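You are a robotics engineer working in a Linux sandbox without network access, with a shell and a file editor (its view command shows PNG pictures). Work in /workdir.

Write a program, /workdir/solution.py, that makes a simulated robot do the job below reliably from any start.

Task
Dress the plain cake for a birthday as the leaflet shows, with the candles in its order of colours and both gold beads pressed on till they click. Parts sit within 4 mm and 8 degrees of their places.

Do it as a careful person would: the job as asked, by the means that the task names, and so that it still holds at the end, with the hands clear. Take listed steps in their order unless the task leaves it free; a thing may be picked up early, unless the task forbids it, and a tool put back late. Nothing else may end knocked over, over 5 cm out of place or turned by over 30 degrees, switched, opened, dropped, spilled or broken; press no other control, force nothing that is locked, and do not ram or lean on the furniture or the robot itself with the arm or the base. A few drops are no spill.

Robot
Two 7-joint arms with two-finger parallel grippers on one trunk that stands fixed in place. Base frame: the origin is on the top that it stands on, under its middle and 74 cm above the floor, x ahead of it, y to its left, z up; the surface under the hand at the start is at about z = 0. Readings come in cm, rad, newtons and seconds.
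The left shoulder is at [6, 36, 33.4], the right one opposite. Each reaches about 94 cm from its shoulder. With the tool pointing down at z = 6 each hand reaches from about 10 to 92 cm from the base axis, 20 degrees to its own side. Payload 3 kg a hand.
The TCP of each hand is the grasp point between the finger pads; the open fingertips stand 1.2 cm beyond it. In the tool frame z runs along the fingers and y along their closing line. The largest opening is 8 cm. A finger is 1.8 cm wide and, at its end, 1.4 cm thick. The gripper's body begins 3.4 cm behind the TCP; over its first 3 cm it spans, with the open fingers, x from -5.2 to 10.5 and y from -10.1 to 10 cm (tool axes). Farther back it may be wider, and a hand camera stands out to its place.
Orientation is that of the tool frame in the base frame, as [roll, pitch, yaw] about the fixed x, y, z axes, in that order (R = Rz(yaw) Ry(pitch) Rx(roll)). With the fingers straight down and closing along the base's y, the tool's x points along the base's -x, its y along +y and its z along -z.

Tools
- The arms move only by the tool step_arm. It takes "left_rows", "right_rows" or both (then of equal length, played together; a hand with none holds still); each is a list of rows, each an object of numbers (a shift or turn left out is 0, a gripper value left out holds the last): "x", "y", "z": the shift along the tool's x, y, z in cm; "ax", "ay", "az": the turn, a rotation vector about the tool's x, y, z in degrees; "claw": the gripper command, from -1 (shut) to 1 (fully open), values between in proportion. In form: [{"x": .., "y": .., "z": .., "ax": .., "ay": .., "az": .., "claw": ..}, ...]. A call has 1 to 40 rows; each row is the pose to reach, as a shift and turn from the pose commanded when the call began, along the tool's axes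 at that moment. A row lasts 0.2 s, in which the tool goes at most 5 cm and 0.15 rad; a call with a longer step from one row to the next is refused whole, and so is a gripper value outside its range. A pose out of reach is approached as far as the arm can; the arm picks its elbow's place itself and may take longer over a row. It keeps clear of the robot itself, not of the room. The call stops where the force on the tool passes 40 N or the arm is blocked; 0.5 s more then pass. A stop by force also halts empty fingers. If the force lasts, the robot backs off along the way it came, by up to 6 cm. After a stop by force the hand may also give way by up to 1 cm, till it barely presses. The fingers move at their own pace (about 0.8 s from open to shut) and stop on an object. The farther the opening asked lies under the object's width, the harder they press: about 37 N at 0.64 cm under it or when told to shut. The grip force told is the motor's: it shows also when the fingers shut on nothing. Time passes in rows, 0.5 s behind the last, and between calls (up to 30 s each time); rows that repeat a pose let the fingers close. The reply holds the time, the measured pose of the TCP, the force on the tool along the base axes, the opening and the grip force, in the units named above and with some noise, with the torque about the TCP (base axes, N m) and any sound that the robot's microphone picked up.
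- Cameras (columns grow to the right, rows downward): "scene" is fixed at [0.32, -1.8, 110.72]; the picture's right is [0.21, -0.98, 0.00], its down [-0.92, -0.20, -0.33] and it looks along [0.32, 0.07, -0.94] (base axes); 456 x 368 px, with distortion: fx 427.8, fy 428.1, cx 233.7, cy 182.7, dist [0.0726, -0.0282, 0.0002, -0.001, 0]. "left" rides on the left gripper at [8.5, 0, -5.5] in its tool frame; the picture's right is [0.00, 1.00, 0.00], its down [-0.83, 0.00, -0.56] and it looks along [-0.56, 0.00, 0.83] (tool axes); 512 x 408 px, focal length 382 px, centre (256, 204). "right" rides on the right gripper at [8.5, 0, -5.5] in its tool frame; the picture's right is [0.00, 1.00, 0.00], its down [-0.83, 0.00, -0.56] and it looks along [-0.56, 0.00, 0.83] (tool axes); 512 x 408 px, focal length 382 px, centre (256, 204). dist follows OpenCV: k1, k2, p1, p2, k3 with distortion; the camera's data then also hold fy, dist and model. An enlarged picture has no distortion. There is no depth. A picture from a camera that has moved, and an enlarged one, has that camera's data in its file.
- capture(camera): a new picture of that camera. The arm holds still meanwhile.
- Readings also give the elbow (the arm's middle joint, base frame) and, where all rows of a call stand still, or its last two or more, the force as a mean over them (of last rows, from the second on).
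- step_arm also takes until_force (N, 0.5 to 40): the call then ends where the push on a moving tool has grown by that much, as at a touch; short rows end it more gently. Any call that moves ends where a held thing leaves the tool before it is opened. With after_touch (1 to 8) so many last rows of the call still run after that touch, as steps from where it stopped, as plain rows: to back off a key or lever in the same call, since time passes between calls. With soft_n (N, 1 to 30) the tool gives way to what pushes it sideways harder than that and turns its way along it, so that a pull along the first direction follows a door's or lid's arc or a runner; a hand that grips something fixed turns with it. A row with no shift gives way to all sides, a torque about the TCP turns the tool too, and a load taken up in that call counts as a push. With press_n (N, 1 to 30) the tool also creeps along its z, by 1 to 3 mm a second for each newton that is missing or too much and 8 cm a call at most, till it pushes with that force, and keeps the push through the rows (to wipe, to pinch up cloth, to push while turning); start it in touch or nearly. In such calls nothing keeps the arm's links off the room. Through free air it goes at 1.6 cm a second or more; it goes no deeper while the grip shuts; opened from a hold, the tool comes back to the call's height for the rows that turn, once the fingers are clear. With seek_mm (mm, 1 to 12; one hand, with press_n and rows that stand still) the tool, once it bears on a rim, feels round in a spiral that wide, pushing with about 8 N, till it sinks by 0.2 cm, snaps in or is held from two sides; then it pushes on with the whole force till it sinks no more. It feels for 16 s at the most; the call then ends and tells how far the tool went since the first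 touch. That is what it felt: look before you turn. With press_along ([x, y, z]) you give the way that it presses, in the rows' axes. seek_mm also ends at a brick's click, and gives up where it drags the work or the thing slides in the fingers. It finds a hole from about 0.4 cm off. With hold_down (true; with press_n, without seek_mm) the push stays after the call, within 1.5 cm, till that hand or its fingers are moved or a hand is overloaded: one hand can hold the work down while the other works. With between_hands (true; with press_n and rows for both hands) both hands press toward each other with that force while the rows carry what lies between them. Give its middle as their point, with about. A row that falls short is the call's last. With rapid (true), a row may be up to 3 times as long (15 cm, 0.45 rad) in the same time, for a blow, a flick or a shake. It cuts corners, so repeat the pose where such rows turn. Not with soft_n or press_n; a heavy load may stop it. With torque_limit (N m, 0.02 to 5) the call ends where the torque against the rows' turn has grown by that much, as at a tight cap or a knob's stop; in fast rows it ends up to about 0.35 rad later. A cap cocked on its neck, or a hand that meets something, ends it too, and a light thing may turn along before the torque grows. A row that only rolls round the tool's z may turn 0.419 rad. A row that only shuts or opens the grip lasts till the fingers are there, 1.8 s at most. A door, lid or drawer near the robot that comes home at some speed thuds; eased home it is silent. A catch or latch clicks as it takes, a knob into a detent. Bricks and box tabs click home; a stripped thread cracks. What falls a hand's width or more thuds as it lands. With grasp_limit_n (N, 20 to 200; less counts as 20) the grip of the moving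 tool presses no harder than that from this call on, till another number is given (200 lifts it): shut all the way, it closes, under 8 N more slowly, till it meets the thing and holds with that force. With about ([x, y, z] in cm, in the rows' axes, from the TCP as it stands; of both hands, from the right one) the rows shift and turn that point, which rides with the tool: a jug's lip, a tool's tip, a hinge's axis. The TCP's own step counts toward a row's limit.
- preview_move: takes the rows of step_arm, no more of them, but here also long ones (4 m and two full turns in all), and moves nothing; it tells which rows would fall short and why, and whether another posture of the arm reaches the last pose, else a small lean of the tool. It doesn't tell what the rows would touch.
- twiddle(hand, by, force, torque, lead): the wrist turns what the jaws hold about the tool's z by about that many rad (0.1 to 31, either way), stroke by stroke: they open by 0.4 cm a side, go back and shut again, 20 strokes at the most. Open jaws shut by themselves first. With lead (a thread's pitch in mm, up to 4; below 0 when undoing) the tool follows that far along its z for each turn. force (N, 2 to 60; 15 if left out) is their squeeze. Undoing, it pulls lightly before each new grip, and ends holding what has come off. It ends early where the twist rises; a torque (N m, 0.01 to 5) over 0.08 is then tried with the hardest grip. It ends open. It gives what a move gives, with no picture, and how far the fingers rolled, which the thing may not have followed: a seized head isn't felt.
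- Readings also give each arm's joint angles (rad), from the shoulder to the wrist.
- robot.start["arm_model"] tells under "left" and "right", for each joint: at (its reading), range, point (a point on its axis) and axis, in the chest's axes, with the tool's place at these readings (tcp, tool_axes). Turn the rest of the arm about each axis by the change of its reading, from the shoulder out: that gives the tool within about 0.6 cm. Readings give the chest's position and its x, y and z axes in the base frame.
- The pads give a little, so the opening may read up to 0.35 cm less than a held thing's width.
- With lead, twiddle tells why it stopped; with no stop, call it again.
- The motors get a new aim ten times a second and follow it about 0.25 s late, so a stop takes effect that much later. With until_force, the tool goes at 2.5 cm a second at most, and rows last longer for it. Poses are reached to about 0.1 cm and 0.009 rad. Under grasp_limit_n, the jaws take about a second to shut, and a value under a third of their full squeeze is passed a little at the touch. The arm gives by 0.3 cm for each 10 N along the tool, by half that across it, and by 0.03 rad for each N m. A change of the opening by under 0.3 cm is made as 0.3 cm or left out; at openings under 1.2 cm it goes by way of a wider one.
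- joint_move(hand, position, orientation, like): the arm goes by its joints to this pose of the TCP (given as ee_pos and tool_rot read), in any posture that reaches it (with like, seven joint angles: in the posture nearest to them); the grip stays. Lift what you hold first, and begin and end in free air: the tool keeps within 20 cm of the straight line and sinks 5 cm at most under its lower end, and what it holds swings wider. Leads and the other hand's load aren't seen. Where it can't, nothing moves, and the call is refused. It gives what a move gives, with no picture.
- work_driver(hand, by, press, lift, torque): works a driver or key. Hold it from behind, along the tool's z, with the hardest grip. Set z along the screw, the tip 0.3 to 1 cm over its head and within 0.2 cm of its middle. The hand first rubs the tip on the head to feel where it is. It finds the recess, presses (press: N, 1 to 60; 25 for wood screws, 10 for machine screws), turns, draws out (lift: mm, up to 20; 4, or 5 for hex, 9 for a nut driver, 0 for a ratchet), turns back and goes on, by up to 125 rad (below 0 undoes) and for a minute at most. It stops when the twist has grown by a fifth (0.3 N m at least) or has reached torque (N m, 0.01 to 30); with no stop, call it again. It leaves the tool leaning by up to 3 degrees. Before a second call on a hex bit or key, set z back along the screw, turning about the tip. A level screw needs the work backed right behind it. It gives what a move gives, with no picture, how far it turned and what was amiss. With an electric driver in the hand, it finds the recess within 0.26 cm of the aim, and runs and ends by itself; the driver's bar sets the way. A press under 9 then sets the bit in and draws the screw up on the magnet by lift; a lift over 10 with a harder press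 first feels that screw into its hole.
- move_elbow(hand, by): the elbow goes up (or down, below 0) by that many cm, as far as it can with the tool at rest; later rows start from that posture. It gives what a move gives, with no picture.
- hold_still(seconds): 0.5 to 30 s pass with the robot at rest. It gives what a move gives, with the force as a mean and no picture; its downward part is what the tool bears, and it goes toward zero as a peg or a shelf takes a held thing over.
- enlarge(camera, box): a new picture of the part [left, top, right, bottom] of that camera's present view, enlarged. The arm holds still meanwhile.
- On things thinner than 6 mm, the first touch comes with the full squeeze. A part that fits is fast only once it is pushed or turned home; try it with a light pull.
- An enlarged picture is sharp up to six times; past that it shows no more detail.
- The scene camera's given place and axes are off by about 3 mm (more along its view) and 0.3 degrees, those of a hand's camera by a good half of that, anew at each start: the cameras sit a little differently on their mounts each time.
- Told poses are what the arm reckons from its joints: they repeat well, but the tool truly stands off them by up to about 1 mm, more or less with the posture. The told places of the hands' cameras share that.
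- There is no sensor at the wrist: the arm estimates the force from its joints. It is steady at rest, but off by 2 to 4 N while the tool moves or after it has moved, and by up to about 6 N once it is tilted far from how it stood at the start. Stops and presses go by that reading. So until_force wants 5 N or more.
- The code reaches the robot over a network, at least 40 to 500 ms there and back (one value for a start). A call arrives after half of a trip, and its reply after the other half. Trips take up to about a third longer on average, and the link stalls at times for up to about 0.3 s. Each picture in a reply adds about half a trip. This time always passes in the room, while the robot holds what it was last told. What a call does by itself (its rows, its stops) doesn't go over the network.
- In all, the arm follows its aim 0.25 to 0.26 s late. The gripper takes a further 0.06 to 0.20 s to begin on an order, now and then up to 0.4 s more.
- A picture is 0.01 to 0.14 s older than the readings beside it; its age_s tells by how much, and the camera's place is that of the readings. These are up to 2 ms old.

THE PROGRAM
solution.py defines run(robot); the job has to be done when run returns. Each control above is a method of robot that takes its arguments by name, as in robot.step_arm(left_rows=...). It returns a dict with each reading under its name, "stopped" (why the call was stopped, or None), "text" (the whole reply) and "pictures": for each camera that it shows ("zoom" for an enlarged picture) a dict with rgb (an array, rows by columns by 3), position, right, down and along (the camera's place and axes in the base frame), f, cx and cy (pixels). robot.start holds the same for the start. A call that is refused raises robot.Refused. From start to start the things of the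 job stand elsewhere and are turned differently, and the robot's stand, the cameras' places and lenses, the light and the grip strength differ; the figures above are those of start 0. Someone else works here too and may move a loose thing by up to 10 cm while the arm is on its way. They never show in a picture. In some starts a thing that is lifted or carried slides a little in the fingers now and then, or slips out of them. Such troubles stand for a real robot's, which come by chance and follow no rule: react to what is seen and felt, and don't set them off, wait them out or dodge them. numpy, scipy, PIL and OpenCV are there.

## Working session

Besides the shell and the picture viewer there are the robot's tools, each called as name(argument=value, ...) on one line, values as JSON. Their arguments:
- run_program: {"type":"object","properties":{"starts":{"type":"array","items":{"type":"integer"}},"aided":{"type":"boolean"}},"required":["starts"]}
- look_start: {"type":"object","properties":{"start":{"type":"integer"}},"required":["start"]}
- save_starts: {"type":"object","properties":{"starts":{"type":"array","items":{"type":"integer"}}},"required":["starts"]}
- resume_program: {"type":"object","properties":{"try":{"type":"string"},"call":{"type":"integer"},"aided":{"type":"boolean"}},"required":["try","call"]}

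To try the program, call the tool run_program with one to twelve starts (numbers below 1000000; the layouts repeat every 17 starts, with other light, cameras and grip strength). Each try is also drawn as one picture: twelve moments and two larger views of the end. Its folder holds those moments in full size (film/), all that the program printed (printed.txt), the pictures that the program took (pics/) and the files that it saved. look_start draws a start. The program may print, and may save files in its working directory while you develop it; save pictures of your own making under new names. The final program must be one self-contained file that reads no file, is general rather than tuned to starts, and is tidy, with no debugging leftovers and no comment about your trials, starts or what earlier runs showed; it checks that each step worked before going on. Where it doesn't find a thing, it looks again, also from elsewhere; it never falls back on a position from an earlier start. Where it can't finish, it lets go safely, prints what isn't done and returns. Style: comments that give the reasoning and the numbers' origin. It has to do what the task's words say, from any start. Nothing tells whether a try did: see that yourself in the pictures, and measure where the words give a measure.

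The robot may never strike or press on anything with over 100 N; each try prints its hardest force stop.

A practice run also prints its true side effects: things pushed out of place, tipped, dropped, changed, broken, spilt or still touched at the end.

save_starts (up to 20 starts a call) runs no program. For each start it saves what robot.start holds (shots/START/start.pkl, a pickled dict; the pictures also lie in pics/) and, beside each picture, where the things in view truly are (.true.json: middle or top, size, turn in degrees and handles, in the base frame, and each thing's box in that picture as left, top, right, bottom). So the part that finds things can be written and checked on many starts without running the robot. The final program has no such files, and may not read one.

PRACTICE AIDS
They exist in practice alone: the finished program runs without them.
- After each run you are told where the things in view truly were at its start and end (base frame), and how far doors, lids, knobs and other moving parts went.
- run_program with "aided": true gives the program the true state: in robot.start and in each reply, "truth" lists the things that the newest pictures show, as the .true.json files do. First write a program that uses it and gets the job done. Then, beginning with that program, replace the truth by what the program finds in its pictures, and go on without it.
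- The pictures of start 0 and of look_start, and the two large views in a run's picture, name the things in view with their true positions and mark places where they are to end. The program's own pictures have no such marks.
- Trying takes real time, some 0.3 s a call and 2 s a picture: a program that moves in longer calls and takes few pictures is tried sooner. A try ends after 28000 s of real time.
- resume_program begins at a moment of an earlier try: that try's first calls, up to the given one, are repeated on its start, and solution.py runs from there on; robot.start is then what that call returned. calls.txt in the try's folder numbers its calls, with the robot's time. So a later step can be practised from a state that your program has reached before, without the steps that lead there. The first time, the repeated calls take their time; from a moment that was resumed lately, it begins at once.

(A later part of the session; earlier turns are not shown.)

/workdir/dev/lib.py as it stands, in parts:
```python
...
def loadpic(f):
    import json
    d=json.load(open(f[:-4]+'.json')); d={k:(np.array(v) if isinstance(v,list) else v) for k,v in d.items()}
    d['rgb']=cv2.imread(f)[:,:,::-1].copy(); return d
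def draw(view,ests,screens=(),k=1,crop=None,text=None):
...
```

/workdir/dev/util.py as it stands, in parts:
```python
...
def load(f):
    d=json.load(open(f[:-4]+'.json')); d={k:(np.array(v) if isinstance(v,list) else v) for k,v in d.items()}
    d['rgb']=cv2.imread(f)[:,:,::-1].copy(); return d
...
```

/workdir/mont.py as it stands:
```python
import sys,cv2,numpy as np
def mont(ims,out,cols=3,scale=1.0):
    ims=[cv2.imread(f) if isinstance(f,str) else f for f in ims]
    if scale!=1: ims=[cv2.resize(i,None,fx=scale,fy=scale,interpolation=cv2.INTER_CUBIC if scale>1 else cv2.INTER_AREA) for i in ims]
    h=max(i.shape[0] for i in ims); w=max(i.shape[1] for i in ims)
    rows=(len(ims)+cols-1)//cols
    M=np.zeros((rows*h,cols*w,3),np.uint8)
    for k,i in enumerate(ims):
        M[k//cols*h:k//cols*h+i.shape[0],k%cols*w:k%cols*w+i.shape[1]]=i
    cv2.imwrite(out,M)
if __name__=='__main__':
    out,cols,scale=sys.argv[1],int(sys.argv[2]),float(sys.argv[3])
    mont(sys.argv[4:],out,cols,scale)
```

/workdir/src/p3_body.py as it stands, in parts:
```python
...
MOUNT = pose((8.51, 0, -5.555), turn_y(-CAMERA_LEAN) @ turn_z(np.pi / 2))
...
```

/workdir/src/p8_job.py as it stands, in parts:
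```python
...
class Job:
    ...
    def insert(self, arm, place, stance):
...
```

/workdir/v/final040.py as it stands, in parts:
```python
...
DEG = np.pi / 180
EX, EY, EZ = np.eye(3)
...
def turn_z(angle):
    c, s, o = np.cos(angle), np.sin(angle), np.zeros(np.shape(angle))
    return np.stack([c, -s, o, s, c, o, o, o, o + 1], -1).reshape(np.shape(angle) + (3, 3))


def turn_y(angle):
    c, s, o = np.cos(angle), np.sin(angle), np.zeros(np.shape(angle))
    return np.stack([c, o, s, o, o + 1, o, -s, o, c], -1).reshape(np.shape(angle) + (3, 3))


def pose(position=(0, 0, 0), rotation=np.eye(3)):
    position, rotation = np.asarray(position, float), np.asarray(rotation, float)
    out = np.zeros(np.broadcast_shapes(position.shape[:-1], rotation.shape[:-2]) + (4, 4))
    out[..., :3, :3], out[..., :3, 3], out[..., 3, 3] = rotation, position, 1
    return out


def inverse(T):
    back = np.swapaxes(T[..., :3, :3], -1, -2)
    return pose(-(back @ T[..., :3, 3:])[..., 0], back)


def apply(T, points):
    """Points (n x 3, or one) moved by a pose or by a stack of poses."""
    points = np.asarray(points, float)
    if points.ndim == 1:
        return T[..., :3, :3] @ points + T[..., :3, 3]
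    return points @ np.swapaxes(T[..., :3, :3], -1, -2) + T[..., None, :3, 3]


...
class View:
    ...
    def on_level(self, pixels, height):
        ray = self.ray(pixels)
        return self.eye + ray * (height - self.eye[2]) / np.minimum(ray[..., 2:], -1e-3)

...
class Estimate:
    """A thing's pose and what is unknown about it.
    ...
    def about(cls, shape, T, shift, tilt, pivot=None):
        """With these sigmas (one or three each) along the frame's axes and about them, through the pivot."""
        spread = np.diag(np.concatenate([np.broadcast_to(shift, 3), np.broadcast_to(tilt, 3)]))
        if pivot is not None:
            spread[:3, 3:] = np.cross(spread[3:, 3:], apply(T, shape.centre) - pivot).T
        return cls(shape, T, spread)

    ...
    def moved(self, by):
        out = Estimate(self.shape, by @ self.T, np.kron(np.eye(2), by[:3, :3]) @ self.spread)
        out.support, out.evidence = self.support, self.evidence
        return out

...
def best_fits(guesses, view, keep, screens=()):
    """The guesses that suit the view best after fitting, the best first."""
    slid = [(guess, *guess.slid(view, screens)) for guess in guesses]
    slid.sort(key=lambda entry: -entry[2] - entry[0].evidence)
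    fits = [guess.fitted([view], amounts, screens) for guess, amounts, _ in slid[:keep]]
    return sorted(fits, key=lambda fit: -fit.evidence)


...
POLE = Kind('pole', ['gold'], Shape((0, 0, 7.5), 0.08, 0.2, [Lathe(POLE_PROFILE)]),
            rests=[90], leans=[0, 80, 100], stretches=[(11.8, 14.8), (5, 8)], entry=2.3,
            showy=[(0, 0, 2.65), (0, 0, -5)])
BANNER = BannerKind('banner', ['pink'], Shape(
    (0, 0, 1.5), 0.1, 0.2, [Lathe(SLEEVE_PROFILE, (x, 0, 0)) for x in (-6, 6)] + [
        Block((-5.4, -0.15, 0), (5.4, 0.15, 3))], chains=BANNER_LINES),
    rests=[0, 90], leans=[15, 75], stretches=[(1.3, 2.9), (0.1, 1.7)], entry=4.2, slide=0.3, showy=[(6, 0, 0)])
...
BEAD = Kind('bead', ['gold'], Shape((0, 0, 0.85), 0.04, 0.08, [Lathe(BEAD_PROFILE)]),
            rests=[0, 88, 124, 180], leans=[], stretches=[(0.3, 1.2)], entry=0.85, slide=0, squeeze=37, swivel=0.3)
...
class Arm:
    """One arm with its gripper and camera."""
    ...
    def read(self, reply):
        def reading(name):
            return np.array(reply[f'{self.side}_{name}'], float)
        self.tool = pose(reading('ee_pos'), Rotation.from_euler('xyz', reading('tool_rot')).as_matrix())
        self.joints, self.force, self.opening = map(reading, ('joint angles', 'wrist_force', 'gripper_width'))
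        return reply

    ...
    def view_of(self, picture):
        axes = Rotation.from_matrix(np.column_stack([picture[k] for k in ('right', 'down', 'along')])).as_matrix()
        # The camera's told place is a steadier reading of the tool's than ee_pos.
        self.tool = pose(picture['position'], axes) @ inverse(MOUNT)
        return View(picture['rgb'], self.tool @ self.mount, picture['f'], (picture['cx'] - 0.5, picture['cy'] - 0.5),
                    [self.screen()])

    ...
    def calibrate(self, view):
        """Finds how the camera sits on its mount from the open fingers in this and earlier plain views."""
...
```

View /tmp/m.png

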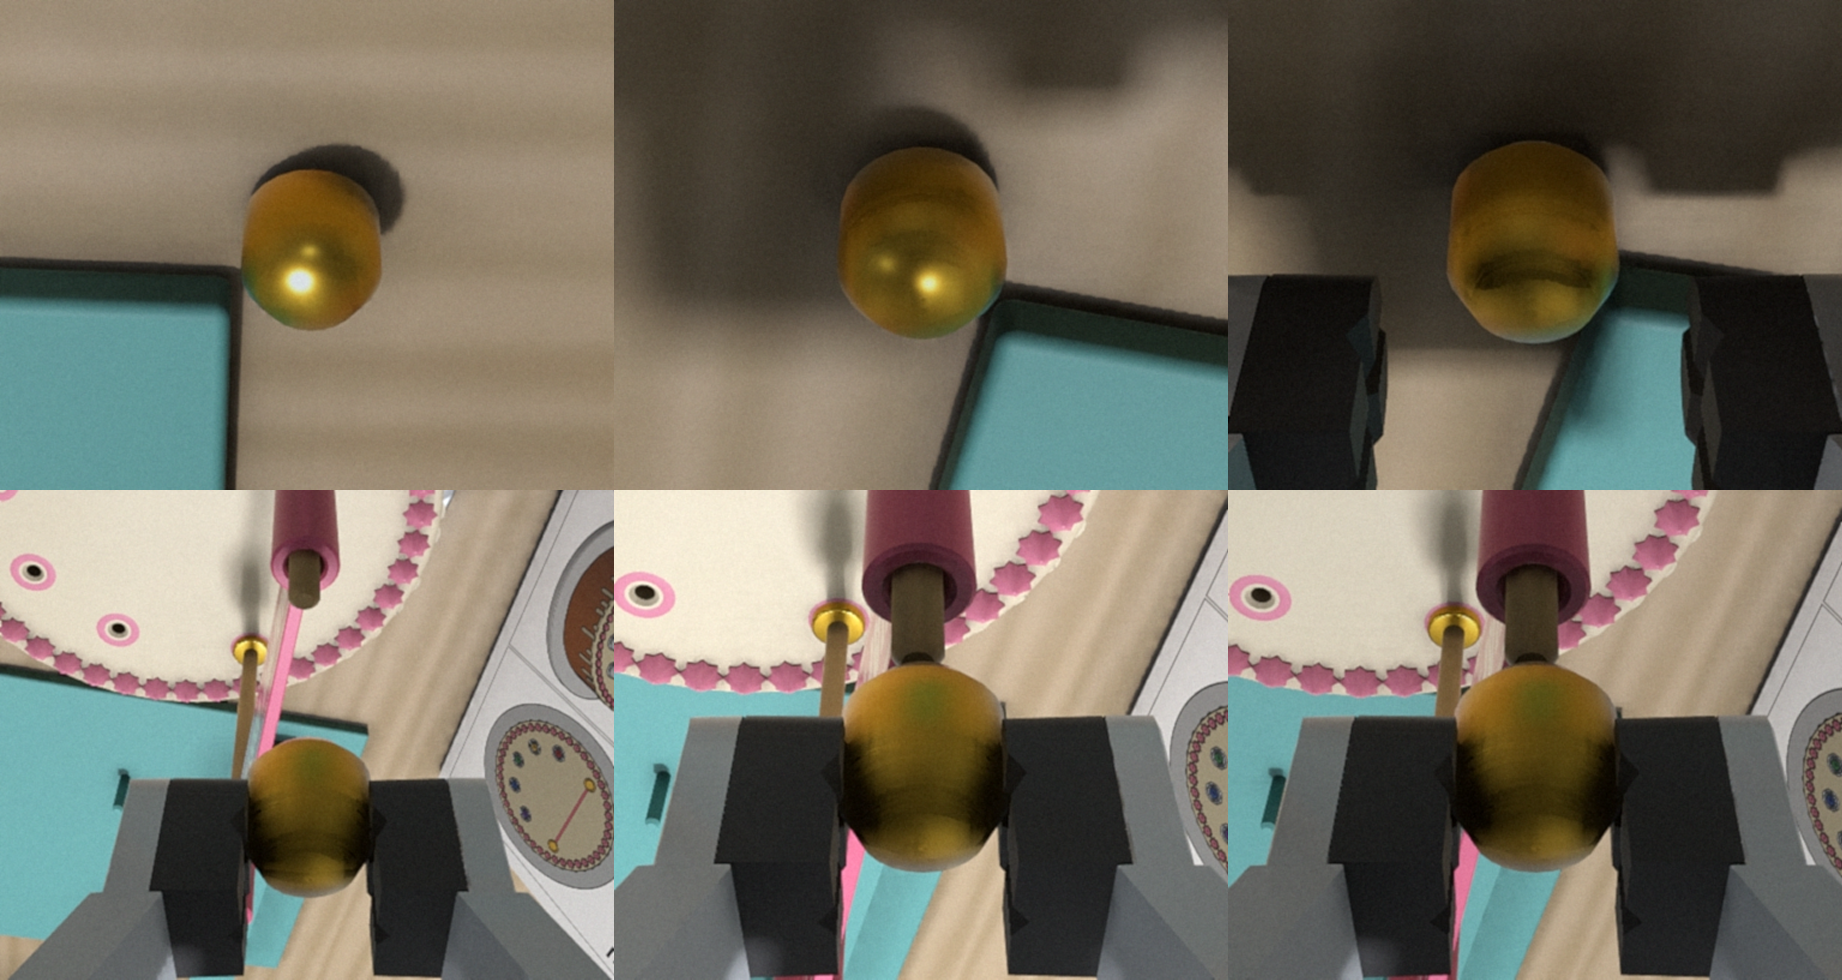

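```bash
cd /workdir; sed -n 1,60p src/p3_body.py | grep -n -i -e PAD -e MOUNT; cat > v/a207.py <<'EOF'
import sys; sys.path.insert(0,'/workdir/dev')
from lib import *
P='/workdir/runs/040_start207/pics/'
class R: pass
def mkarm(side,names):
    a=Arm.__new__(Arm); a.side=side; a.mount,a.finger_views=MOUNT,[]; a.opening=8; a.part=None
    for n in names:
        v=a.view_of(loadpic(P+n+'.png')); a.plain=v; a.calibrate(v); print(n,len(a.finger_views),(inverse(MOUNT)@a.mount)[:3,3])
    return a
a=mkarm('left',['000_left','029_left','045_left','049_left'])
a.opening=2.8
for n in ('198_zoom','200_zoom'):
    v=a.view_of(loadpic(P+n+'.png')); print(n,a.tool[:3,3],a.tool[:3,2])
    c=v.on_level(v.size/2,0.85)
    e=best_fits([Estimate.about(BEAD.shape,pose(c-EZ*.85),(0.5,0.5,0.02),(.01,.01,.01))],v,1)[0]
    print('  bead',e.centre,e.support,'in tool',apply(inverse(a.tool),e.centre))
a.opening=1.62
ims=[]
for n in ('210_zoom','213_zoom','215_zoom','252_zoom','255_zoom'):
    v=a.view_of(loadpic(P+n+'.png')); print(n,a.tool[:3,3],a.tool[:3,2])
    fits=[]
    for ang in range(-90,91,15):
        R0=a.tool[:3,:3]@turn_y(ang*DEG)@a.tool[:3,:3].T
        c=apply(a.tool,np.array([0,0,0.4]))
        g=Estimate.about(BEAD.shape,pose(c-R0@BEAD.shape.centre,R0),0.4,2*DEG)
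        g=Estimate.about(BEAD.shape,inverse(a.tool)@g.T,(0.3,0.03,0.3),(0.5*DEG,5*DEG,.5*DEG)).moved(a.tool)
        f=best_fits([g],v,1)[0]; fits.append((f.evidence,ang,f))
    fits.sort(key=lambda t:-t[0])
    for ev,ang,f in fits[:4]: print('   ',ang,round(ev,2),round(f.support,2),apply(inverse(a.tool),f.centre),f.centre,f.T[:3,2])
    ims.append(draw(v,fits[0][2],k=1.2))
cv2.imwrite('/tmp/m.png',np.hstack(ims[:3]))
EOF
python3 v/a207.py
```

```text
19:# finger (then y counts from the pad), and the margin kept round it, which grows with the distance from the TCP.
21:    (-0.9, 0, -0.9, 0.9, 1.45, 1.2, 1, 0),          # fingertip, with the pad as its inner face
31:PAD_LOW, PAD_HIGH = HAND[0, [0, 2]], HAND[0, [3, 5]]
32:PADS = EZ * 0.3     # the middle of the pads, about which a held part turns
37:MOUNT = pose((8.51, 0, -5.555), turn_y(-CAMERA_LEAN) @ turn_z(np.pi / 2))
000_left 1 [-0.015  0.032  0.118]
029_left 2 [-0.01   0.038  0.118]
045_left 3 [-0.014  0.039  0.118]
049_left 4 [-0.016  0.038  0.116]
198_zoom [22.003 -5.993  7.602] [ 0.003  0.001 -1.   ]
  bead [22.03  -6.008  0.851] 0.6116759142432605 in tool [-0.021  0.002  6.751]
200_zoom [22.033 -5.942  3.02 ] [ 0.003  0.001 -1.   ]
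  bead [22.056 -6.042  0.852] 0.7765631847934472 in tool [-0.104 -0.001  2.168]
210_zoom [39.246 14.538 25.944] [ 0.002  0.003 -1.   ]
    -15 1.11 0.65 [0.126 0.002 0.925] [39.228 14.665 25.02 ] [-0.025  0.148  0.989]
    -75 0.78 0.57 [0.465 0.004 0.708] [39.169 14.999 25.237] [-0.165  0.933  0.321]
    -90 0.68 0.57 [0.344 0.003 0.847] [39.191 14.88  25.098] [-0.172  0.974  0.148]
    -30 0.4 0.5 [0.365 0.008 0.733] [39.191 14.901 25.212] [-0.077  0.432  0.899]
213_zoom [39.27  14.254 22.383] [ 0.006  0.    -1.   ]
    0 0.96 0.61 [0.102 0.009 0.939] [39.267 14.355 21.444] [-0.009  0.05   0.999]
    -15 0.83 0.61 [0.104 0.009 0.937] [39.266 14.358 21.446] [-0.019  0.109  0.994]
    15 0.65 0.6 [0.099 0.01  0.94 ] [39.269 14.353 21.442] [-0.002  0.015  1.   ]
    -75 0.5 0.52 [0.482 0.009 0.687] [39.199 14.73  21.695] [-0.163  0.929  0.332]
215_zoom [39.26  14.242 22.369] [-0.002  0.005 -1.   ]
    0 0.99 0.62 [0.105 0.012 0.938] [39.252 14.352 21.432] [-0.009  0.046  0.999]
    -15 0.84 0.6 [0.11  0.011 0.933] [39.25  14.357 21.437] [-0.021  0.116  0.993]
    -75 0.73 0.56 [0.439 0.005 0.739] [39.186 14.679 21.632] [-0.17   0.942  0.289]
    -90 0.66 0.57 [0.367 0.011 0.827] [39.205 14.61  21.544] [-0.176  0.97   0.166]
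252_zoom [39.274 14.295 26.166] [-0.004  0.001 -1.   ]
    90 2.42 0.7 [0.031 0.004 0.12 ] [39.256 14.321 26.046] [ 0.641 -0.767 -0.024]
    75 2.0 0.7 [0.027 0.004 0.121] [39.259 14.319 26.045] [ 0.641 -0.767 -0.02 ]
    0 0.92 0.6 [-0.061  0.01   0.183] [39.32  14.255 25.983] [-0.009  0.011  1.   ]
    -30 0.89 0.59 [0.162 0.002 0.055] [39.171 14.421 26.112] [-0.3    0.358  0.884]
255_zoom [39.315 14.342 21.592] [-0.004  0.001 -1.   ]
    90 2.26 0.68 [0.101 0.006 0.082] [39.254 14.423 21.511] [ 0.65  -0.759 -0.039]
    75 1.78 0.68 [0.101 0.005 0.081] [39.254 14.422 21.511] [ 0.65  -0.759 -0.038]
    -90 0.62 0.53 [0.105 0.01  0.187] [39.255 14.429 21.405] [-0.649  0.758 -0.065]
    0 0.58 0.53 [ 0.016 -0.006  0.154] [39.3   14.35  21.438] [-0.065  0.071  0.995]
```

```bash
cd /workdir; cat > v/b207.py <<'EOF'
import sys; sys.path.insert(0,'/workdir/dev')
from lib import *
P='/workdir/runs/040_start207/pics/'
def mkarm(side,names):
    a=Arm.__new__(Arm); a.side=side; a.mount,a.finger_views=MOUNT,[]; a.opening=8; a.part=None
    for n in names:
        v=a.view_of(loadpic(P+n+'.png')); a.plain=v; a.calibrate(v)
    return a
a=mkarm('left',['000_left','029_left','045_left','049_left'])
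a.opening=1.62
ims=[]
for n in ('210_zoom','213_zoom','215_zoom','252_zoom','255_zoom','287_zoom','292_zoom','328_zoom','361_zoom'):
    v=a.view_of(loadpic(P+n+'.png'))
    ban=pose((40.25,8.35,16.0),turn_z(np.arctan2(-12,2.0)))
    out=[]
    for dy in (-0.3,0,0.3):
        T=pose((39.25,14.3+dy,5.2))
        g=Estimate.about(POLE.shape,T,(0.15,0.15,0.03),(1*DEG,1*DEG,0),pivot=T[:3,3]+EZ*2.3)
        f=best_fits([g],v,1,[(BANNER.shape,ban),(BEAD.shape,pose(apply(a.tool,EZ*.93)-EZ*.85))])[0]
        out.append((f.evidence,apply(f.T,EZ*15),f.support,f))
    print(n,v.eye,[(round(e,2),p,round(s,2)) for e,p,s,_ in out])
    ims.append(draw(v,max(out,key=lambda t:t[0])[3],[(BANNER.shape,ban)],k=1.2))
cv2.imwrite('/tmp/m.png',np.vstack([np.hstack(ims[:3]),np.hstack(ims[3:6])]))
EOF
python3 v/b207.py
```

```text
210_zoom [37.741 22.802 31.445] [(np.float64(0.02), array([39.285, 14.032, 20.201]), np.float64(0.41)), (np.float64(1.31), array([39.225, 14.393, 20.196]), np.float64(0.72)), (np.float64(1.4), array([39.214, 14.407, 20.197]), np.float64(0.74))]
213_zoom [37.742 22.532 27.855] [(np.float64(0.57), array([39.238, 14.222, 20.2  ]), np.float64(0.57)), (np.float64(1.06), array([39.214, 14.376, 20.2  ]), np.float64(0.68)), (np.float64(0.63), array([39.185, 14.52 , 20.198]), np.float64(0.54))]
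215_zoom [37.771 22.492 27.895] [(np.float64(0.86), array([39.223, 14.208, 20.199]), np.float64(0.64)), (np.float64(0.95), array([39.196, 14.378, 20.199]), np.float64(0.65)), (np.float64(0.41), array([39.16 , 14.559, 20.198]), np.float64(0.5))]
252_zoom [33.89  20.735 31.675] [(np.float64(-1.35), array([39.288, 14.912, 20.188]), np.float64(0.25)), (np.float64(0.88), array([39.157, 14.477, 20.197]), np.float64(0.6)), (np.float64(0.72), array([39.147, 14.481, 20.199]), np.float64(0.57))]
255_zoom [33.87  20.736 27.095] [(np.float64(0.62), array([39.273, 14.39 , 20.198]), np.float64(0.97)), (np.float64(0.55), array([39.201, 14.437, 20.2  ]), np.float64(0.81)), (np.float64(0.7), array([39.139, 14.508, 20.2  ]), np.float64(0.79))]
287_zoom [42.001 22.264 30.845] [(np.float64(-2.14), array([38.514, 14.265, 20.196]), np.float64(0.18)), (np.float64(1.3), array([39.064, 14.421, 20.195]), np.float64(0.71)), (np.float64(1.36), array([39.07 , 14.425, 20.196]), np.float64(0.72))]
292_zoom [36.328  6.586 30.766] [(np.float64(-1.35), array([38.674, 14.675, 20.198]), np.float64(0.29)), (np.float64(1.24), array([39.063, 14.496, 20.199]), np.float64(0.65)), (np.float64(1.15), array([39.066, 14.497, 20.197]), np.float64(0.63))]
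328_zoom [40.649  6.188 30.565] [(np.float64(1.16), array([39.   , 14.431, 20.201]), np.float64(0.65)), (np.float64(1.3), array([38.991, 14.448, 20.2  ]), np.float64(0.67)), (np.float64(-1.34), array([38.568, 14.438, 20.199]), np.float64(0.27))]
361_zoom [44.45   7.895 30.635] [(np.float64(1.22), array([39.068, 14.42 , 20.2  ]), np.float64(0.67)), (np.float64(1.29), array([39.061, 14.423, 20.2  ]), np.float64(0.67)), (np.float64(1.29), array([39.055, 14.423, 20.199]), np.float64(0.68))]
```

View /tmp/m.png

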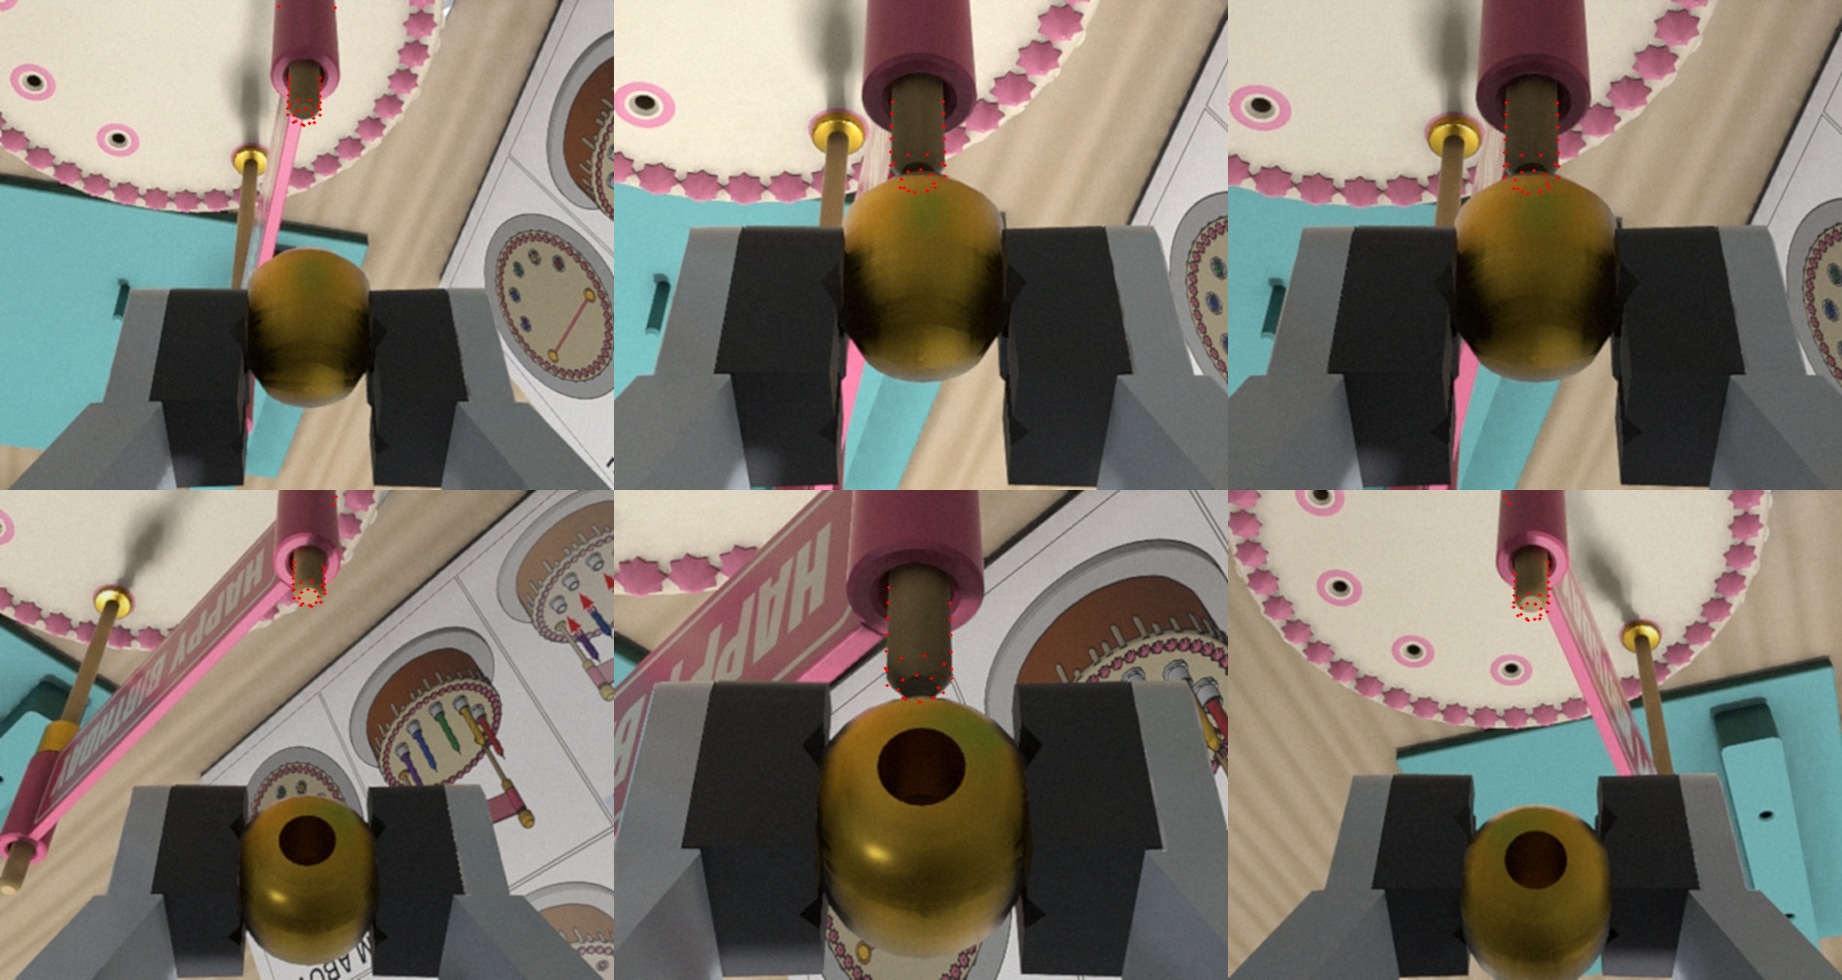

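```bash
cd /workdir; cat dev/hooks.py; ls runs | tr '\n' ' ' | cut -c1-2500; grep -l "did not go in" runs/*/printed.txt | tr '\n' ' '
```

```text
# ---- DEV HOOKS
import time as _time, pickle as _pickle, traceback as _tb, sys as _sys
np.set_printoptions(precision=2, suppress=True, linewidth=200)
class _D: t=0; n=0; rec=[]; f=None; depth=0; truth=[]; quiet=False
def _log(*a):
    if _D.f is None: _D.f=open('log.txt','w')
    print('%4d %5.0f %4.0f'%(_D.n,_D.t,_time.process_time()),' '*_D.depth+' '.join(str(x) for x in a),file=_D.f,flush=True)
class _Rec:
    def __init__(s,robot):
        s.robot,s.Refused,s.start=robot,robot.Refused,robot.start
        _D.rec.append(('start',{},robot.start))
    def __getattr__(s,name):
        def call(**k):
            _D.n+=1
            try: r=getattr(s.robot,name)(**k)
            except s.Refused as e:
                _D.rec.append((name,k,str(e))); _log('REFUSED',name,e); raise
            _D.t=r.get('time',_D.t)
            if r.get('truth'): _D.truth=r['truth']
            if r.get('stopped'): _log('STOPPED',name,r['stopped'])
            for l in r['text'].split('\n'):
                if 'heard' in l: _log('HEARD',l)
            _D.rec.append((name,k,{**r,'pictures':{c:{**p,'rgb':None} for c,p in r.get('pictures',{}).items()}}))
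            return r
        return call
def _est(e): return '%s t%.0f s%.2f e%.1f'%(e.centre,angle_between(e.T[:3,2],EZ)/DEG,e.support,e.evidence)
def _err(e):
    c=[t for t in _D.truth if 'centre' in t]
    if not c: return ''
    t=min(c,key=lambda t:norm(np.array(t['centre'])-e.centre)); d=e.centre-t['centre']
    return 'err %s t%s'%(d,t.get('tilt')) if norm(d)<3 else 'err ?'
def _wrap(cls,name,before=None,after=None):
    f=getattr(cls,name)
    def g(*a,**k):
        if before: _log(name,before(*a,**k)); _D.depth+=1
        try: r=f(*a,**k)
        except Trouble as e:
            if not getattr(e,'logged',0): _log('TROUBLE in',name,e); e.logged=1
            raise
        finally:
            if before: _D.depth-=1
        if after: _log(name,'->',after(r,*a,**k))
        return r
    setattr(cls,name,g)
def _tilt(T): return '%s p%.0f y%.0f'%(T[:3,3].round(1),angle_between(T[:3,2],-EZ)/DEG,np.arctan2(-T[1,0],-T[0,0])/DEG)
_wrap(Job,'fill',lambda s,p:'===== '+p.name)
_wrap(Job,'find_leaflet',lambda s:'',lambda r,s:(r,_est(s.scene.leaflet)))
_wrap(Job,'survey',lambda s:'',lambda r,s:(_est(s.scene.cake.estimate),len(s.scene.boards),[p.colour for p in s.scene.parts]))
_wrap(Job,'examine',None,lambda r,s,arm,spot,k,c:'%s %s %s'%(c,spot,[_est(p.estimate) for p in s.scene.parts[-1:] if norm((p.estimate.centre-spot)[:2])<3]))
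_wrap(Job,'study',lambda s,p:p.kind.name+' '+_est(p.estimate),lambda r,s,p:_est(p.estimate)+' '+_err(p.estimate))
_wrap(Job,'inspect',lambda s:'')
_wrap(Job,'pick',lambda s,p,pl:p.kind.name)
_wrap(Job,'go_look',None,lambda r,*a,**k:r.side+' '+_tilt(r.tool))
_wrap(Job,'see_load',None,lambda r,s,arm,*a:'%s s%.2f d%s a%.1f %s'%(r,arm.held.support,arm.held.centre-apply(arm.grip.held,arm.held.shape.centre),angle_between(arm.held.T[:3,2],arm.grip.held[:3,2])/DEG,_err(arm.held.moved(arm.tool))))
_wrap(Job,'hand_over',lambda s,g,m:g.side)
_wrap(Job,'lay_down',lambda s,a,st:a.side+' '+_tilt(st.tool))
_wrap(Job,'insert',lambda s,a,p,st:a.side+' '+_tilt(st.tool))
_wrap(Job,'press_bead',None,lambda r,s,arm,home:(r,arm.tool[2,3]-home[2,3]))
_wrap(Job,'push_home',None,lambda r,s,arm,k,home:(r,(arm.tool-home)[:3,3],arm.force))
_wrap(Job,'sits',None,lambda r,s,v,p,pl:(pl.name,r,_est(p.estimate),p.estimate.centre-apply(pl.goal(s.scene),p.kind.shape.centre),_err(p.estimate)))
_wrap(Planner,'picking',None,lambda r,s:r and '%s %s held %s a%.0f rise %s'%(r[0],_tilt(r[2].tool),r[1].held[:3,3],angle_between(r[1].held[:3,2],-EZ)/DEG,r[2].away))
_wrap(Arm,'shut_on',None,lambda r,s,p,g:'%.2f of %.2f'%(s.opening,g.width))
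_follow=Thing.follow
def _f(s,view,*a,**k):
    c=s.estimate.centre; r=_follow(s,view,*a,**k)
    _log('follow',getattr(getattr(s,'kind',0),'name','cake'),r,'d',s.estimate.centre-c,_est(s.estimate),_err(s.estimate) if hasattr(s,'kind') else ''); return r
Thing.follow=_f
_run=run
def run(robot):
    try: (globals().get('probe') or _run)(_Rec(robot))
    except Exception: _log(_tb.format_exc()); print(_tb.format_exc()[-500:])
    finally:
        _log('END')
        if not _D.quiet: _pickle.dump(_D.rec,open('rec.pkl','wb'))
003_start0 004_start0 005_start0 006_start0 007_start0 008_start0 009_start0 010_start0 011_start0 012_start0 013_start17 013_start18 013_start19 013_start20 013_start21 013_start22 013_start23 013_start24 013_start25 014_start26 014_start27 014_start28 014_start29 014_start30 014_start31 014_start32 014_start33 015_start34 015_start36 015_start37 015_start41 015_start44 015_start45 017_start34 019_start36 019_start37 019_start41 019_start45 020_start4 021_start4 022_start4 023_start0 024_start0 025_start0 026_start0 027_start0 028_start0 029_start0 029_start12 029_start7 030_start1 030_start2 030_start3 030_start4 030_start5 030_start6 030_start7 030_start8 031_start4 032_start10 032_start11 032_start13 032_start14 032_start15 032_start16 032_start2 032_start4 032_start9 033_start4 034_start13 035_start13 035_start30 036_start10 036_start11 036_start14 036_start15 036_start16 036_start2 036_start4 036_start7 036_start9 037_start13 038_start0 038_start1 038_start12 038_start13 038_start21 038_start3 038_start38 038_start4 038_start5 038_start6 038_start8 039_start4 040_start200 040_start201 040_start202 040_start203 040_start204 040_start205 040_start206 040_start207 040_start208 040_start209 040_start210 040_start211 
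runs/027_start0/printed.txt runs/028_start0/printed.txt runs/030_start1/printed.txt runs/030_start5/printed.txt runs/030_start6/printed.txt runs/032_start14/printed.txt runs/032_start16/printed.txt runs/032_start2/printed.txt runs/036_start10/printed.txt runs/038_start0/printed.txt runs/040_start203/printed.txt runs/040_start206/printed.txt runs/040_start207/printed.txt 
```

```bash
cd /workdir; cat > v/press.py <<'EOF'
import sys,glob,pickle,re,numpy as np
for d in sorted(glob.glob('runs/03[2468]_*')):
    try: L=open(d+'/log.txt').read().split('\n'); rec=pickle.load(open(d+'/rec.pkl','rb'))
    except Exception as e: continue
    for i,l in enumerate(L):
        if 'press_bead ->' in l:
            n=int(l.split()[0])
            j=i
            while 'see_load' not in L[j]: j-=1
            n0=int(L[j].split()[0])
            k=j
            while ' insert ' not in L[k]: k-=1
            side='left' if 'left' in L[k] else 'right'
            prof=[(r[2][side+'_ee_pos'][2],r[2][side+'_wrist_force'][2]) for r in rec[n0-1:n+1] if r[0]=='step_arm' and not isinstance(r[2],str)]
            z0,f0=prof[0]
            print(d[5:],'ok' if 'True' in l else 'FAIL',re.sub(' +',' ',L[j].split('->')[1])[5:75],'|',' '.join('%.2f:%.0f'%(z0-z,f-f0) for z,f in prof[1:]))
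EOF
python3 v/press.py | cut -c1-230
```

```text
032_start10 ok  s0.79 d[0.04 0.01 0.05] a0.2 err [ 0.02 -0.07 0.15] t1 | 0.22:-1 0.51:-0 0.74:0 0.88:-1 0.99:-1 1.10:-0 1.28:4 1.33:3 1.41:4 1.53:3 1.62:3 1.74:5 1.78:6 1.84:8 1.88:9 1.93:11 1.45:25 1.27:7
032_start10 ok  s0.65 d[ 0.01 0. -0.02] a0.4 err [-0.01 0.06 -0.05] t0 | 0.22:1 0.46:1 0.71:1 0.81:1 0.95:2 1.08:1 1.16:-0 1.20:2 1.28:3 1.39:4 1.50:4 1.63:3 1.70:3 1.55:13 1.30:4
032_start11 ok  s0.67 d[ 0.01 0. -0.01] a0.3 err [0.02 0.03 0. ] t0 | 0.33:1 0.52:2 0.78:1 0.90:1 0.99:1 1.10:2 1.21:4 1.29:5 1.44:3 1.49:3 1.63:4 1.72:5 1.77:6 1.86:8 1.92:9 1.95:10 1.48:24 1.33:5
032_start13 ok  s0.76 d[-0.02 0.01 -0.06] a0.2 err [-0.11 -0.15 0.19] t1 | 0.18:0 0.39:5 0.56:1 0.88:1 0.98:1 1.10:1 1.17:3 1.29:3 1.42:2 1.51:3 1.60:4 1.63:9 1.56:10
032_start13 ok  s0.65 d[ 0.01 -0. -0.07] a0.2 err [0.03 0.04 0.03] t0 | 0.00:0 0.23:0 0.47:-0 0.81:-0 0.90:1 1.03:1 1.17:0 1.24:0 1.26:2 1.35:2 1.50:4 1.62:3 1.71:3 1.78:3 1.85:4 1.93:6 1.98:8 1.60:22 1.45:3
032_start14 ok  s0.68 d[0. 0. 0.] a0.2 err [-0.01 0.03 0.03] t0 | -0.01:-0 0.22:0 0.41:-0 0.66:0 0.83:-0 0.91:0 1.07:1 1.11:2 1.17:3 1.32:5 1.40:5 1.57:2 1.65:3 1.72:4 1.33:17 1.22:2
032_start14 ok  s0.80 d[ 0.16 -0.01 -0.21] a0.1 err [0.05 0.04 0.16] t0 | 0.26:0 0.47:0 0.71:-1 0.99:-1 1.10:-1 1.15:2 1.31:2 1.41:3 1.55:2 1.59:3 1.67:4 1.77:5 1.84:7 1.88:7 1.50:25 1.37:4
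032_start16 ok  s0.81 d[-0.01 0.01 0.02] a0.2 err [0.03 0. 0.15] t1 | 0.28:1 0.53:1 0.78:1 0.95:2 1.03:2 1.15:3 1.23:6 1.33:6 1.53:5 1.58:6 1.65:6 1.74:8 1.81:10 1.86:11 1.67:21 1.64:8
032_start16 ok  s0.42 d[ 0.01 -0.01 0.09] a3.3 err [-0.02 -0.06 -0.21] t4 | -0.08:-2 0.18:-1 0.40:-2 0.55:-1 0.86:-1 1.02:-0 1.13:-1 1.24:-0 1.34:1 1.47:1 1.58:2 1.67:2 1.77:1 1.86:3 1.93:4 2.10:3 2.12:4 2.18:6 2.24:8 2.26:9 2.33:
032_start2 ok  s0.61 d[-0.03 0.01 -0.04] a0.2 err [0.02 0.08 0.02] t2 | 0.20:0 0.48:1 0.68:1 0.82:2 0.94:2 1.02:1 1.10:3 1.20:3 1.31:4 1.40:4 1.50:4 1.62:5 1.69:6 1.76:7 1.38:18 1.25:2
032_start2 ok  s0.67 d[-0. -0. -0.02] a0.6 err [-0.02 0.02 0.1 ] t1 | 0.00:1 0.20:1 0.47:3 0.74:2 0.84:2 0.98:4 1.08:5 1.18:5 1.29:5 1.38:6 1.25:16 1.18:6
032_start4 ok  s0.61 d[-0. 0.01 -0.03] a0.3 err [ 0.07 -0.07 0.06] t0 | 0.19:1 0.47:1 0.73:1 0.84:0 0.92:0 1.09:1 1.13:3 1.24:3 1.31:4 1.42:3 1.55:3 1.64:4 1.72:6 1.78:7 1.83:9 1.90:11 1.43:24 1.28:4
032_start9 ok  s0.65 d[0.05 0.02 0.09] a0.2 err [ 0.13 -0.03 0.06] t0 | 0.28:0 0.48:0 0.81:-0 0.90:0 0.99:1 1.15:2 1.24:1 1.31:2 1.44:2 1.50:4 1.66:3 1.72:3 1.83:5 1.93:6 1.98:7 2.02:8 2.07:10 2.19:10 1.79:15
032_start9 ok  s0.75 d[ 0. 0. -0.05] a0.1 err [ 0.05 -0.08 -0.1 ] t0 | 0.26:-0 0.51:1 0.77:0 0.93:0 1.04:-1 1.14:-0 1.24:-0 1.37:-0 1.38:3 1.49:4 1.60:4 1.60:10 1.52:3
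036_start10 ok  s0.78 d[ 0.01 0.01 -0.01] a0.1 err [ 0.02 -0.07 0.1 ] t0 | 0.05:-0 0.36:1 0.62:-0 0.83:0 0.93:-1 1.00:0 1.17:1 1.19:4 1.32:3 1.43:5 1.53:2 1.64:3 1.68:4 1.78:6 1.86:8 1.88:9 1.92:11 1.47:22 1.32:4
036_start10 ok  s0.68 d[ 0. -0. -0.04] a0.3 err [-0.05 0.04 -0.08] t0 | -0.11:1 0.16:2 0.40:1 0.68:2 0.80:1 0.91:1 1.01:2 1.15:2 1.17:4 1.29:4 1.41:4 1.46:4 1.36:10 1.28:4
036_start11 ok  s0.63 d[-0.03 0.01 -0.07] a0.2 err ? | 0.27:1 0.47:0 0.72:-1 0.86:0 0.96:1 1.09:1 1.18:1 1.23:2 1.31:2 1.45:2 1.59:3 1.70:3 1.76:4 1.83:6 1.87:8 1.91:9 1.95:11 1.52:24 1.34:4
036_start11 ok  s0.68 d[-0.04 0.01 -0.04] a0.7 err [-0.05 -0.07 -0.04] t1 | 0.22:1 0.45:3 0.75:-1 0.87:-1 0.96:-1 1.13:0 1.21:-0 1.32:2 1.43:2 1.56:3 1.68:2 1.73:3 1.47:20 1.34:8
036_start14 ok  s0.69 d[-0.03 0.01 -0.05] a0.2 err [-0.02 -0.07 0.08] t4 | 0.22:-0 0.49:0 0.79:0 0.87:-1 0.99:1 1.08:0 1.15:2 1.22:5 1.34:2 1.29:4
036_start14 ok  s0.47 d[-0.03 0.01 -0. ] a0.5 err [-0.04 0.02 0.16] t1 | 0.29:0 0.50:1 0.76:-0 0.87:0 0.96:0 1.11:1 1.13:3 1.24:4 1.39:6 1.54:4 1.65:5 1.70:6 1.82:8 1.86:9 1.89:10 1.44:29 1.26:7
036_start15 ok  s0.79 d[0.03 0.01 0.03] a0.1 err [-0.08 0. 0.15] t0 | 0.25:0 0.53:0 0.78:0 0.90:0 1.04:0 1.15:-0 1.18:3 1.28:4 1.38:6 1.50:5 1.64:3 1.74:5 1.43:23 1.30:11
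036_start15 ok  s0.68 d[0.02 0.01 0.02] a0.3 err [-0.05 -0.08 0.09] t0 | -0.04:0 0.24:-0 0.47:-0 0.71:-1 0.80:-0 0.92:-0 1.13:0 1.14:2 1.20:3 1.31:2 1.39:4 1.55:3 1.62:4 1.35:13 1.24:1
036_start16 ok  s0.68 d[0.02 0.01 0.04] a0.5 err [ 0.01 -0.1 0.1 ] t1 | 0.20:-0 0.45:-0 0.69:0 0.80:0 0.91:0 1.07:0 1.14:1 1.23:2 1.38:4 1.52:3 1.60:3 1.70:5 1.75:6 1.80:7 1.89:10 1.66:23 1.59:5
036_start16 ok  s0.48 d[-0.03 0. -0.07] a0.2 err [-0.03 -0. -0.13] t0 | 0.11:-0 0.34:-0 0.63:-0 0.90:-0 1.01:-0 1.10:0 1.23:1 1.33:0 1.38:4 1.51:2 1.66:3 1.75:3 1.87:4 1.93:5 1.97:5 1.68:18 1.56:4
036_start2 ok  s0.55 d[-0.04 0.01 -0.05] a0.3 err [0.03 0.03 0.02] t0 | 0.27:-1 0.51:-0 0.75:1 0.87:0 0.97:0 1.12:1 1.23:0 1.26:2 1.33:3 1.50:4 1.53:4 1.69:2 1.78:4 1.83:6 1.90:7 1.49:18 1.37:3
036_start2 ok  s0.71 d[0.02 0. 0.02] a0.7 err [-0.01 -0.03 0.12] t1 | 0.02:-1 0.24:-0 0.53:1 0.73:1 0.81:1 0.99:1 1.08:0 1.17:1 1.31:3 1.43:3 1.46:6 1.63:6 1.35:20 1.24:5
036_start4 ok  s0.69 d[0.05 0.01 0.05] a0.1 err [ 0.04 -0.09 0.04] t0 | 0.23:0 0.51:0 0.73:-1 0.86:-1 1.04:0 1.10:2 1.10:3 1.27:3 1.36:4 1.45:3 1.58:4 1.64:5 1.74:7 1.78:7 1.85:8 1.91:11 1.47:25 1.31:6
036_start7 ok  s0.61 d[ 0. 0.01 -0.04] a0.3 err [ 0.05 -0.08 0.07] t1 | 0.00:1 0.23:-0 0.47:-0 0.77:0 0.88:-0 0.97:-0 1.06:-0 1.15:0 1.23:4 1.36:3 1.44:3 1.54:3 1.64:4 1.72:6 1.78:7 1.83:8 1.41:21 1.28:4
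036_start7 ok  s0.57 d[ 0.01 0.01 -0.03] a0.1 err [ 0.02 0.07 -0.12] t0 | 0.22:-0 0.49:-0 0.77:-0 0.86:-0 0.97:-0 1.08:-1 1.17:0 1.32:1 1.37:3 1.49:4 1.60:4 1.70:6 1.79:5 1.88:7 1.99:8 2.03:8 1.66:21 1.48:4
036_start9 ok  s0.64 d[0.03 0. 0.01] a0.1 err [ 0. -0.02 0.03] t1 | -0.02:0 0.23:-1 0.46:-1 0.72:0 0.79:-1 0.91:-1 1.05:-1 1.16:0 1.19:4 1.38:2 1.42:3 1.62:2 1.66:2 1.76:4 1.83:4 1.90:7 1.95:8 1.58:26 1.51:1
036_start9 ok  s0.55 d[-0.02 -0.02 -0.06] a0.5 err [-0.06 0.03 -0.14] t1 | 0.25:1 0.46:2 0.74:0 0.84:1 0.98:-0 1.07:-0 1.19:1 1.34:1 1.39:3 1.47:5 1.57:5 1.66:4 1.79:3 1.88:3 1.66:13 1.50:2
038_start0 ok  s0.51 d[-0.01 0.02 -0.02] a0.2 err [ 0.03 -0.04 0.05] t1 | 0.23:-1 0.46:-1 0.74:-0 0.84:-0 0.95:0 1.03:-0 1.11:2 1.23:1 1.36:2 1.49:2 1.58:3 1.63:4 1.72:5 1.77:7 1.85:8 1.87:8 1.41:20 1.28:3
038_start0 ok  s0.67 d[-0.02 0.01 -0.05] a0.4 err [ 0.02 -0.02 0.23] t1 | 0.18:1 0.51:-1 0.74:-1 0.89:-0 1.00:-1 1.05:1 1.24:2 1.29:3 1.37:2 1.53:2 1.60:4 1.65:6 1.73:7 1.77:9 1.27:30 1.24:6
038_start1 ok  s0.62 d[ 0.03 -0.02 -0.02] a0.5 err [-0.11 0.02 -0.01] t0 | 0.29:0 0.54:0 0.79:1 0.88:1 1.00:-0 1.13:-1 1.25:-1 1.28:3 1.42:4 1.53:4 1.68:2 1.77:4 1.82:6 1.90:6 1.95:8 2.02:10 2.06:11 1.68:20 1.57:4
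038_start1 ok  s0.68 d[-0.02 0.01 -0.02] a0.1 err [-0.02 -0.13 0.02] t0 | 0.25:-1 0.52:-1 0.73:0 0.85:-0 0.95:-1 1.08:-2 1.17:-1 1.32:2 1.37:2 1.51:2 1.60:2 1.66:3 1.71:4 1.80:6 1.85:8 1.88:7 1.48:16 1.31:2
038_start12 ok  s0.76 d[-0.01 0. -0.03] a0.1 err [-0. 0.08 -0.01] t1 | 0.26:-0 0.54:-1 0.78:-1 0.89:-2 1.00:-2 1.15:-2 1.24:-1 1.32:0 1.39:3 1.50:4 1.63:4 1.73:3 1.78:3 1.86:4 1.95:7 1.98:8 2.02:10 1.56:25 1.42:2
038_start12 ok  s0.66 d[0.05 0. 0.01] a0.2 err [-0.02 -0.1 -0.01] t1 | 0.21:1 0.47:1 0.72:1 0.82:1 0.92:0 1.06:-0 1.18:0 1.26:0 1.27:2 1.42:4 1.54:2 1.68:3 1.77:5 1.82:5 1.88:7 1.95:8 2.00:11 2.04:11 2.09:14 1.56:29 1.39:1
038_start13 ok  s0.70 d[-0.01 0.01 0.03] a0.6 err [-0.12 -0.11 0.2 ] t1 | 0.03:-0 0.30:-0 0.49:1 0.80:1 0.91:1 1.00:1 1.05:3 1.24:2 1.35:4 1.43:4 1.53:4 1.27:17 1.18:6
038_start13 ok  s0.64 d[ 0.02 -0.01 0.01] a0.2 err [ 0.01 -0.02 0.05] t0 | 0.01:-1 0.25:-0 0.51:0 0.75:2 0.88:1 0.97:1 1.08:1 1.10:4 1.20:4 1.36:4 1.48:4 1.61:4 1.66:6 1.75:6 1.79:8 1.85:9 1.51:20 1.34:5
038_start21 ok  s0.54 d[-0.04 -0. -0.03] a0.0 err [-0.05 -0.06 0.01] t2 | 0.25:1 0.50:0 0.74:-1 0.86:-0 0.99:1 1.11:1 1.19:2 1.25:4 1.37:3 1.42:3 1.32:5
038_start21 ok  s0.70 d[ 0. -0. -0.04] a0.3 err [ 0.08 -0.03 0.09] t0 | 0.03:-0 0.29:-0 0.56:-2 0.77:-1 0.87:-1 1.02:-1 1.12:-0 1.23:-1 1.24:1 1.33:2 1.49:3 1.58:2 1.75:2 1.80:1 1.53:14 1.37:2
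038_start3 ok  s0.59 d[0.01 0.01 0.02] a0.2 err [ 0.01 -0.08 0.08] t0 | 0.23:-2 0.48:-1 0.72:-1 0.80:-0 0.90:-0 1.07:0 1.09:2 1.16:3 1.35:4 1.39:4 1.52:2 1.63:4 1.70:5 1.75:7 1.37:19 1.21:4
038_start3 ok  s0.58 d[0.1 0.01 0.16] a0.2 err [-0.04 -0.1 0.03] t0 | 0.26:1 0.49:0 0.74:1 0.81:1 0.97:1 1.06:2 1.10:3 1.23:4 1.36:4 1.46:4 1.57:5 1.62:6 1.30:15 1.21:4
038_start38 ok  s0.59 d[-0.01 -0. -0.04] a0.3 err [ 0.01 -0.09 0.06] t1 | -0.01:-1 0.17:-0 0.48:0 0.66:-1 0.79:-0 0.92:-0 1.00:-0 1.01:3 1.11:4 1.30:3 1.43:2 1.51:3 1.58:4 1.65:6 1.69:7 1.75:9 1.36:22 1.16:3
038_start38 ok  s0.68 d[0.02 0.01 0. ] a0.4 err [ 0.01 -0.05 0.05] t0 | 0.30:0 0.50:0 0.80:-1 0.91:-1 1.01:-1 1.13:-1 1.20:2 1.26:3 1.38:3 1.47:2 1.57:2 1.41:10 1.31:4
038_start4 ok  s0.62 d[0.03 0.02 0. ] a0.2 err [ 0.08 -0.14 0.02] t0 | 0.24:-1 0.48:-1 0.79:-1 0.89:-1 0.98:-1 1.10:-0 1.19:-2 1.21:1 1.21:4 1.44:3 1.50:4 1.70:3 1.79:4 1.88:5 1.92:7 1.98:9 2.01:10 1.51:23 1.33:4
038_start5 ok  s0.64 d[ 0. 0.01 -0.06] a0.2 err [-0.16 -0.09 -0.06] t0 | 0.21:0 0.49:0 0.72:-0 0.84:-0 0.94:-0 1.08:-0 1.21:0 1.26:2 1.32:4 1.42:3 1.59:4 1.66:4 1.73:4 1.78:5 1.86:6 1.91:7 1.97:8 1.99:9 1.53:21 1.40:4
038_start5 ok  s0.55 d[-0.02 -0.01 -0.01] a0.5 err [ 0.07 0.02 -0.19] t1 | -0.10:1 0.17:1 0.35:1 0.62:2 0.87:1 0.95:1 1.07:0 1.25:-0 1.36:0 1.39:3 1.45:3 1.63:3 1.78:4 1.85:5 1.93:6 1.65:18 1.49:4
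038_start6 ok  s0.59 d[-0.04 0.01 0.01] a0.1 err [-0. -0.04 0.06] t0 | 0.24:0 0.48:0 0.75:0 0.85:0 1.03:0 1.11:1 1.14:3 1.23:3 1.34:3 1.52:3 1.63:4 1.68:4 1.72:6 1.80:6 1.86:8 1.55:18 1.33:6
038_start6 ok  s0.53 d[ 0.01 -0.01 -0.03] a0.1 err [-0.13 0.08 -0.11] t0 | 0.03:-0 0.31:-2 0.55:-0 0.78:1 0.89:1 0.99:1 1.13:2 1.29:1 1.33:3 1.46:3 1.53:4 1.62:4 1.77:4 1.84:4 1.96:6 2.00:7 1.73:19 1.47:8
038_start8 ok  s0.58 d[-0.02 -0. -0.04] a0.3 err [ 0.02 -0.04 0.03] t0 | 0.21:0 0.45:-0 0.74:-0 0.85:-0 0.94:-0 1.06:1 1.07:2 1.12:3 1.29:4 1.45:4 1.50:5 1.57:6 1.61:7 1.27:18 1.19:1
038_start8 ok  s0.75 d[ 0.02 -0. 0.01] a0.4 err [-0.06 0. 0.04] t1 | 0.23:-0 0.52:-0 0.79:-1 0.89:-0 1.02:-0 1.13:-0 1.15:2 1.23:4 1.33:4 1.50:5 1.59:5 1.69:6 1.75:7 1.76:7 1.84:9 1.39:21 1.27:3
```

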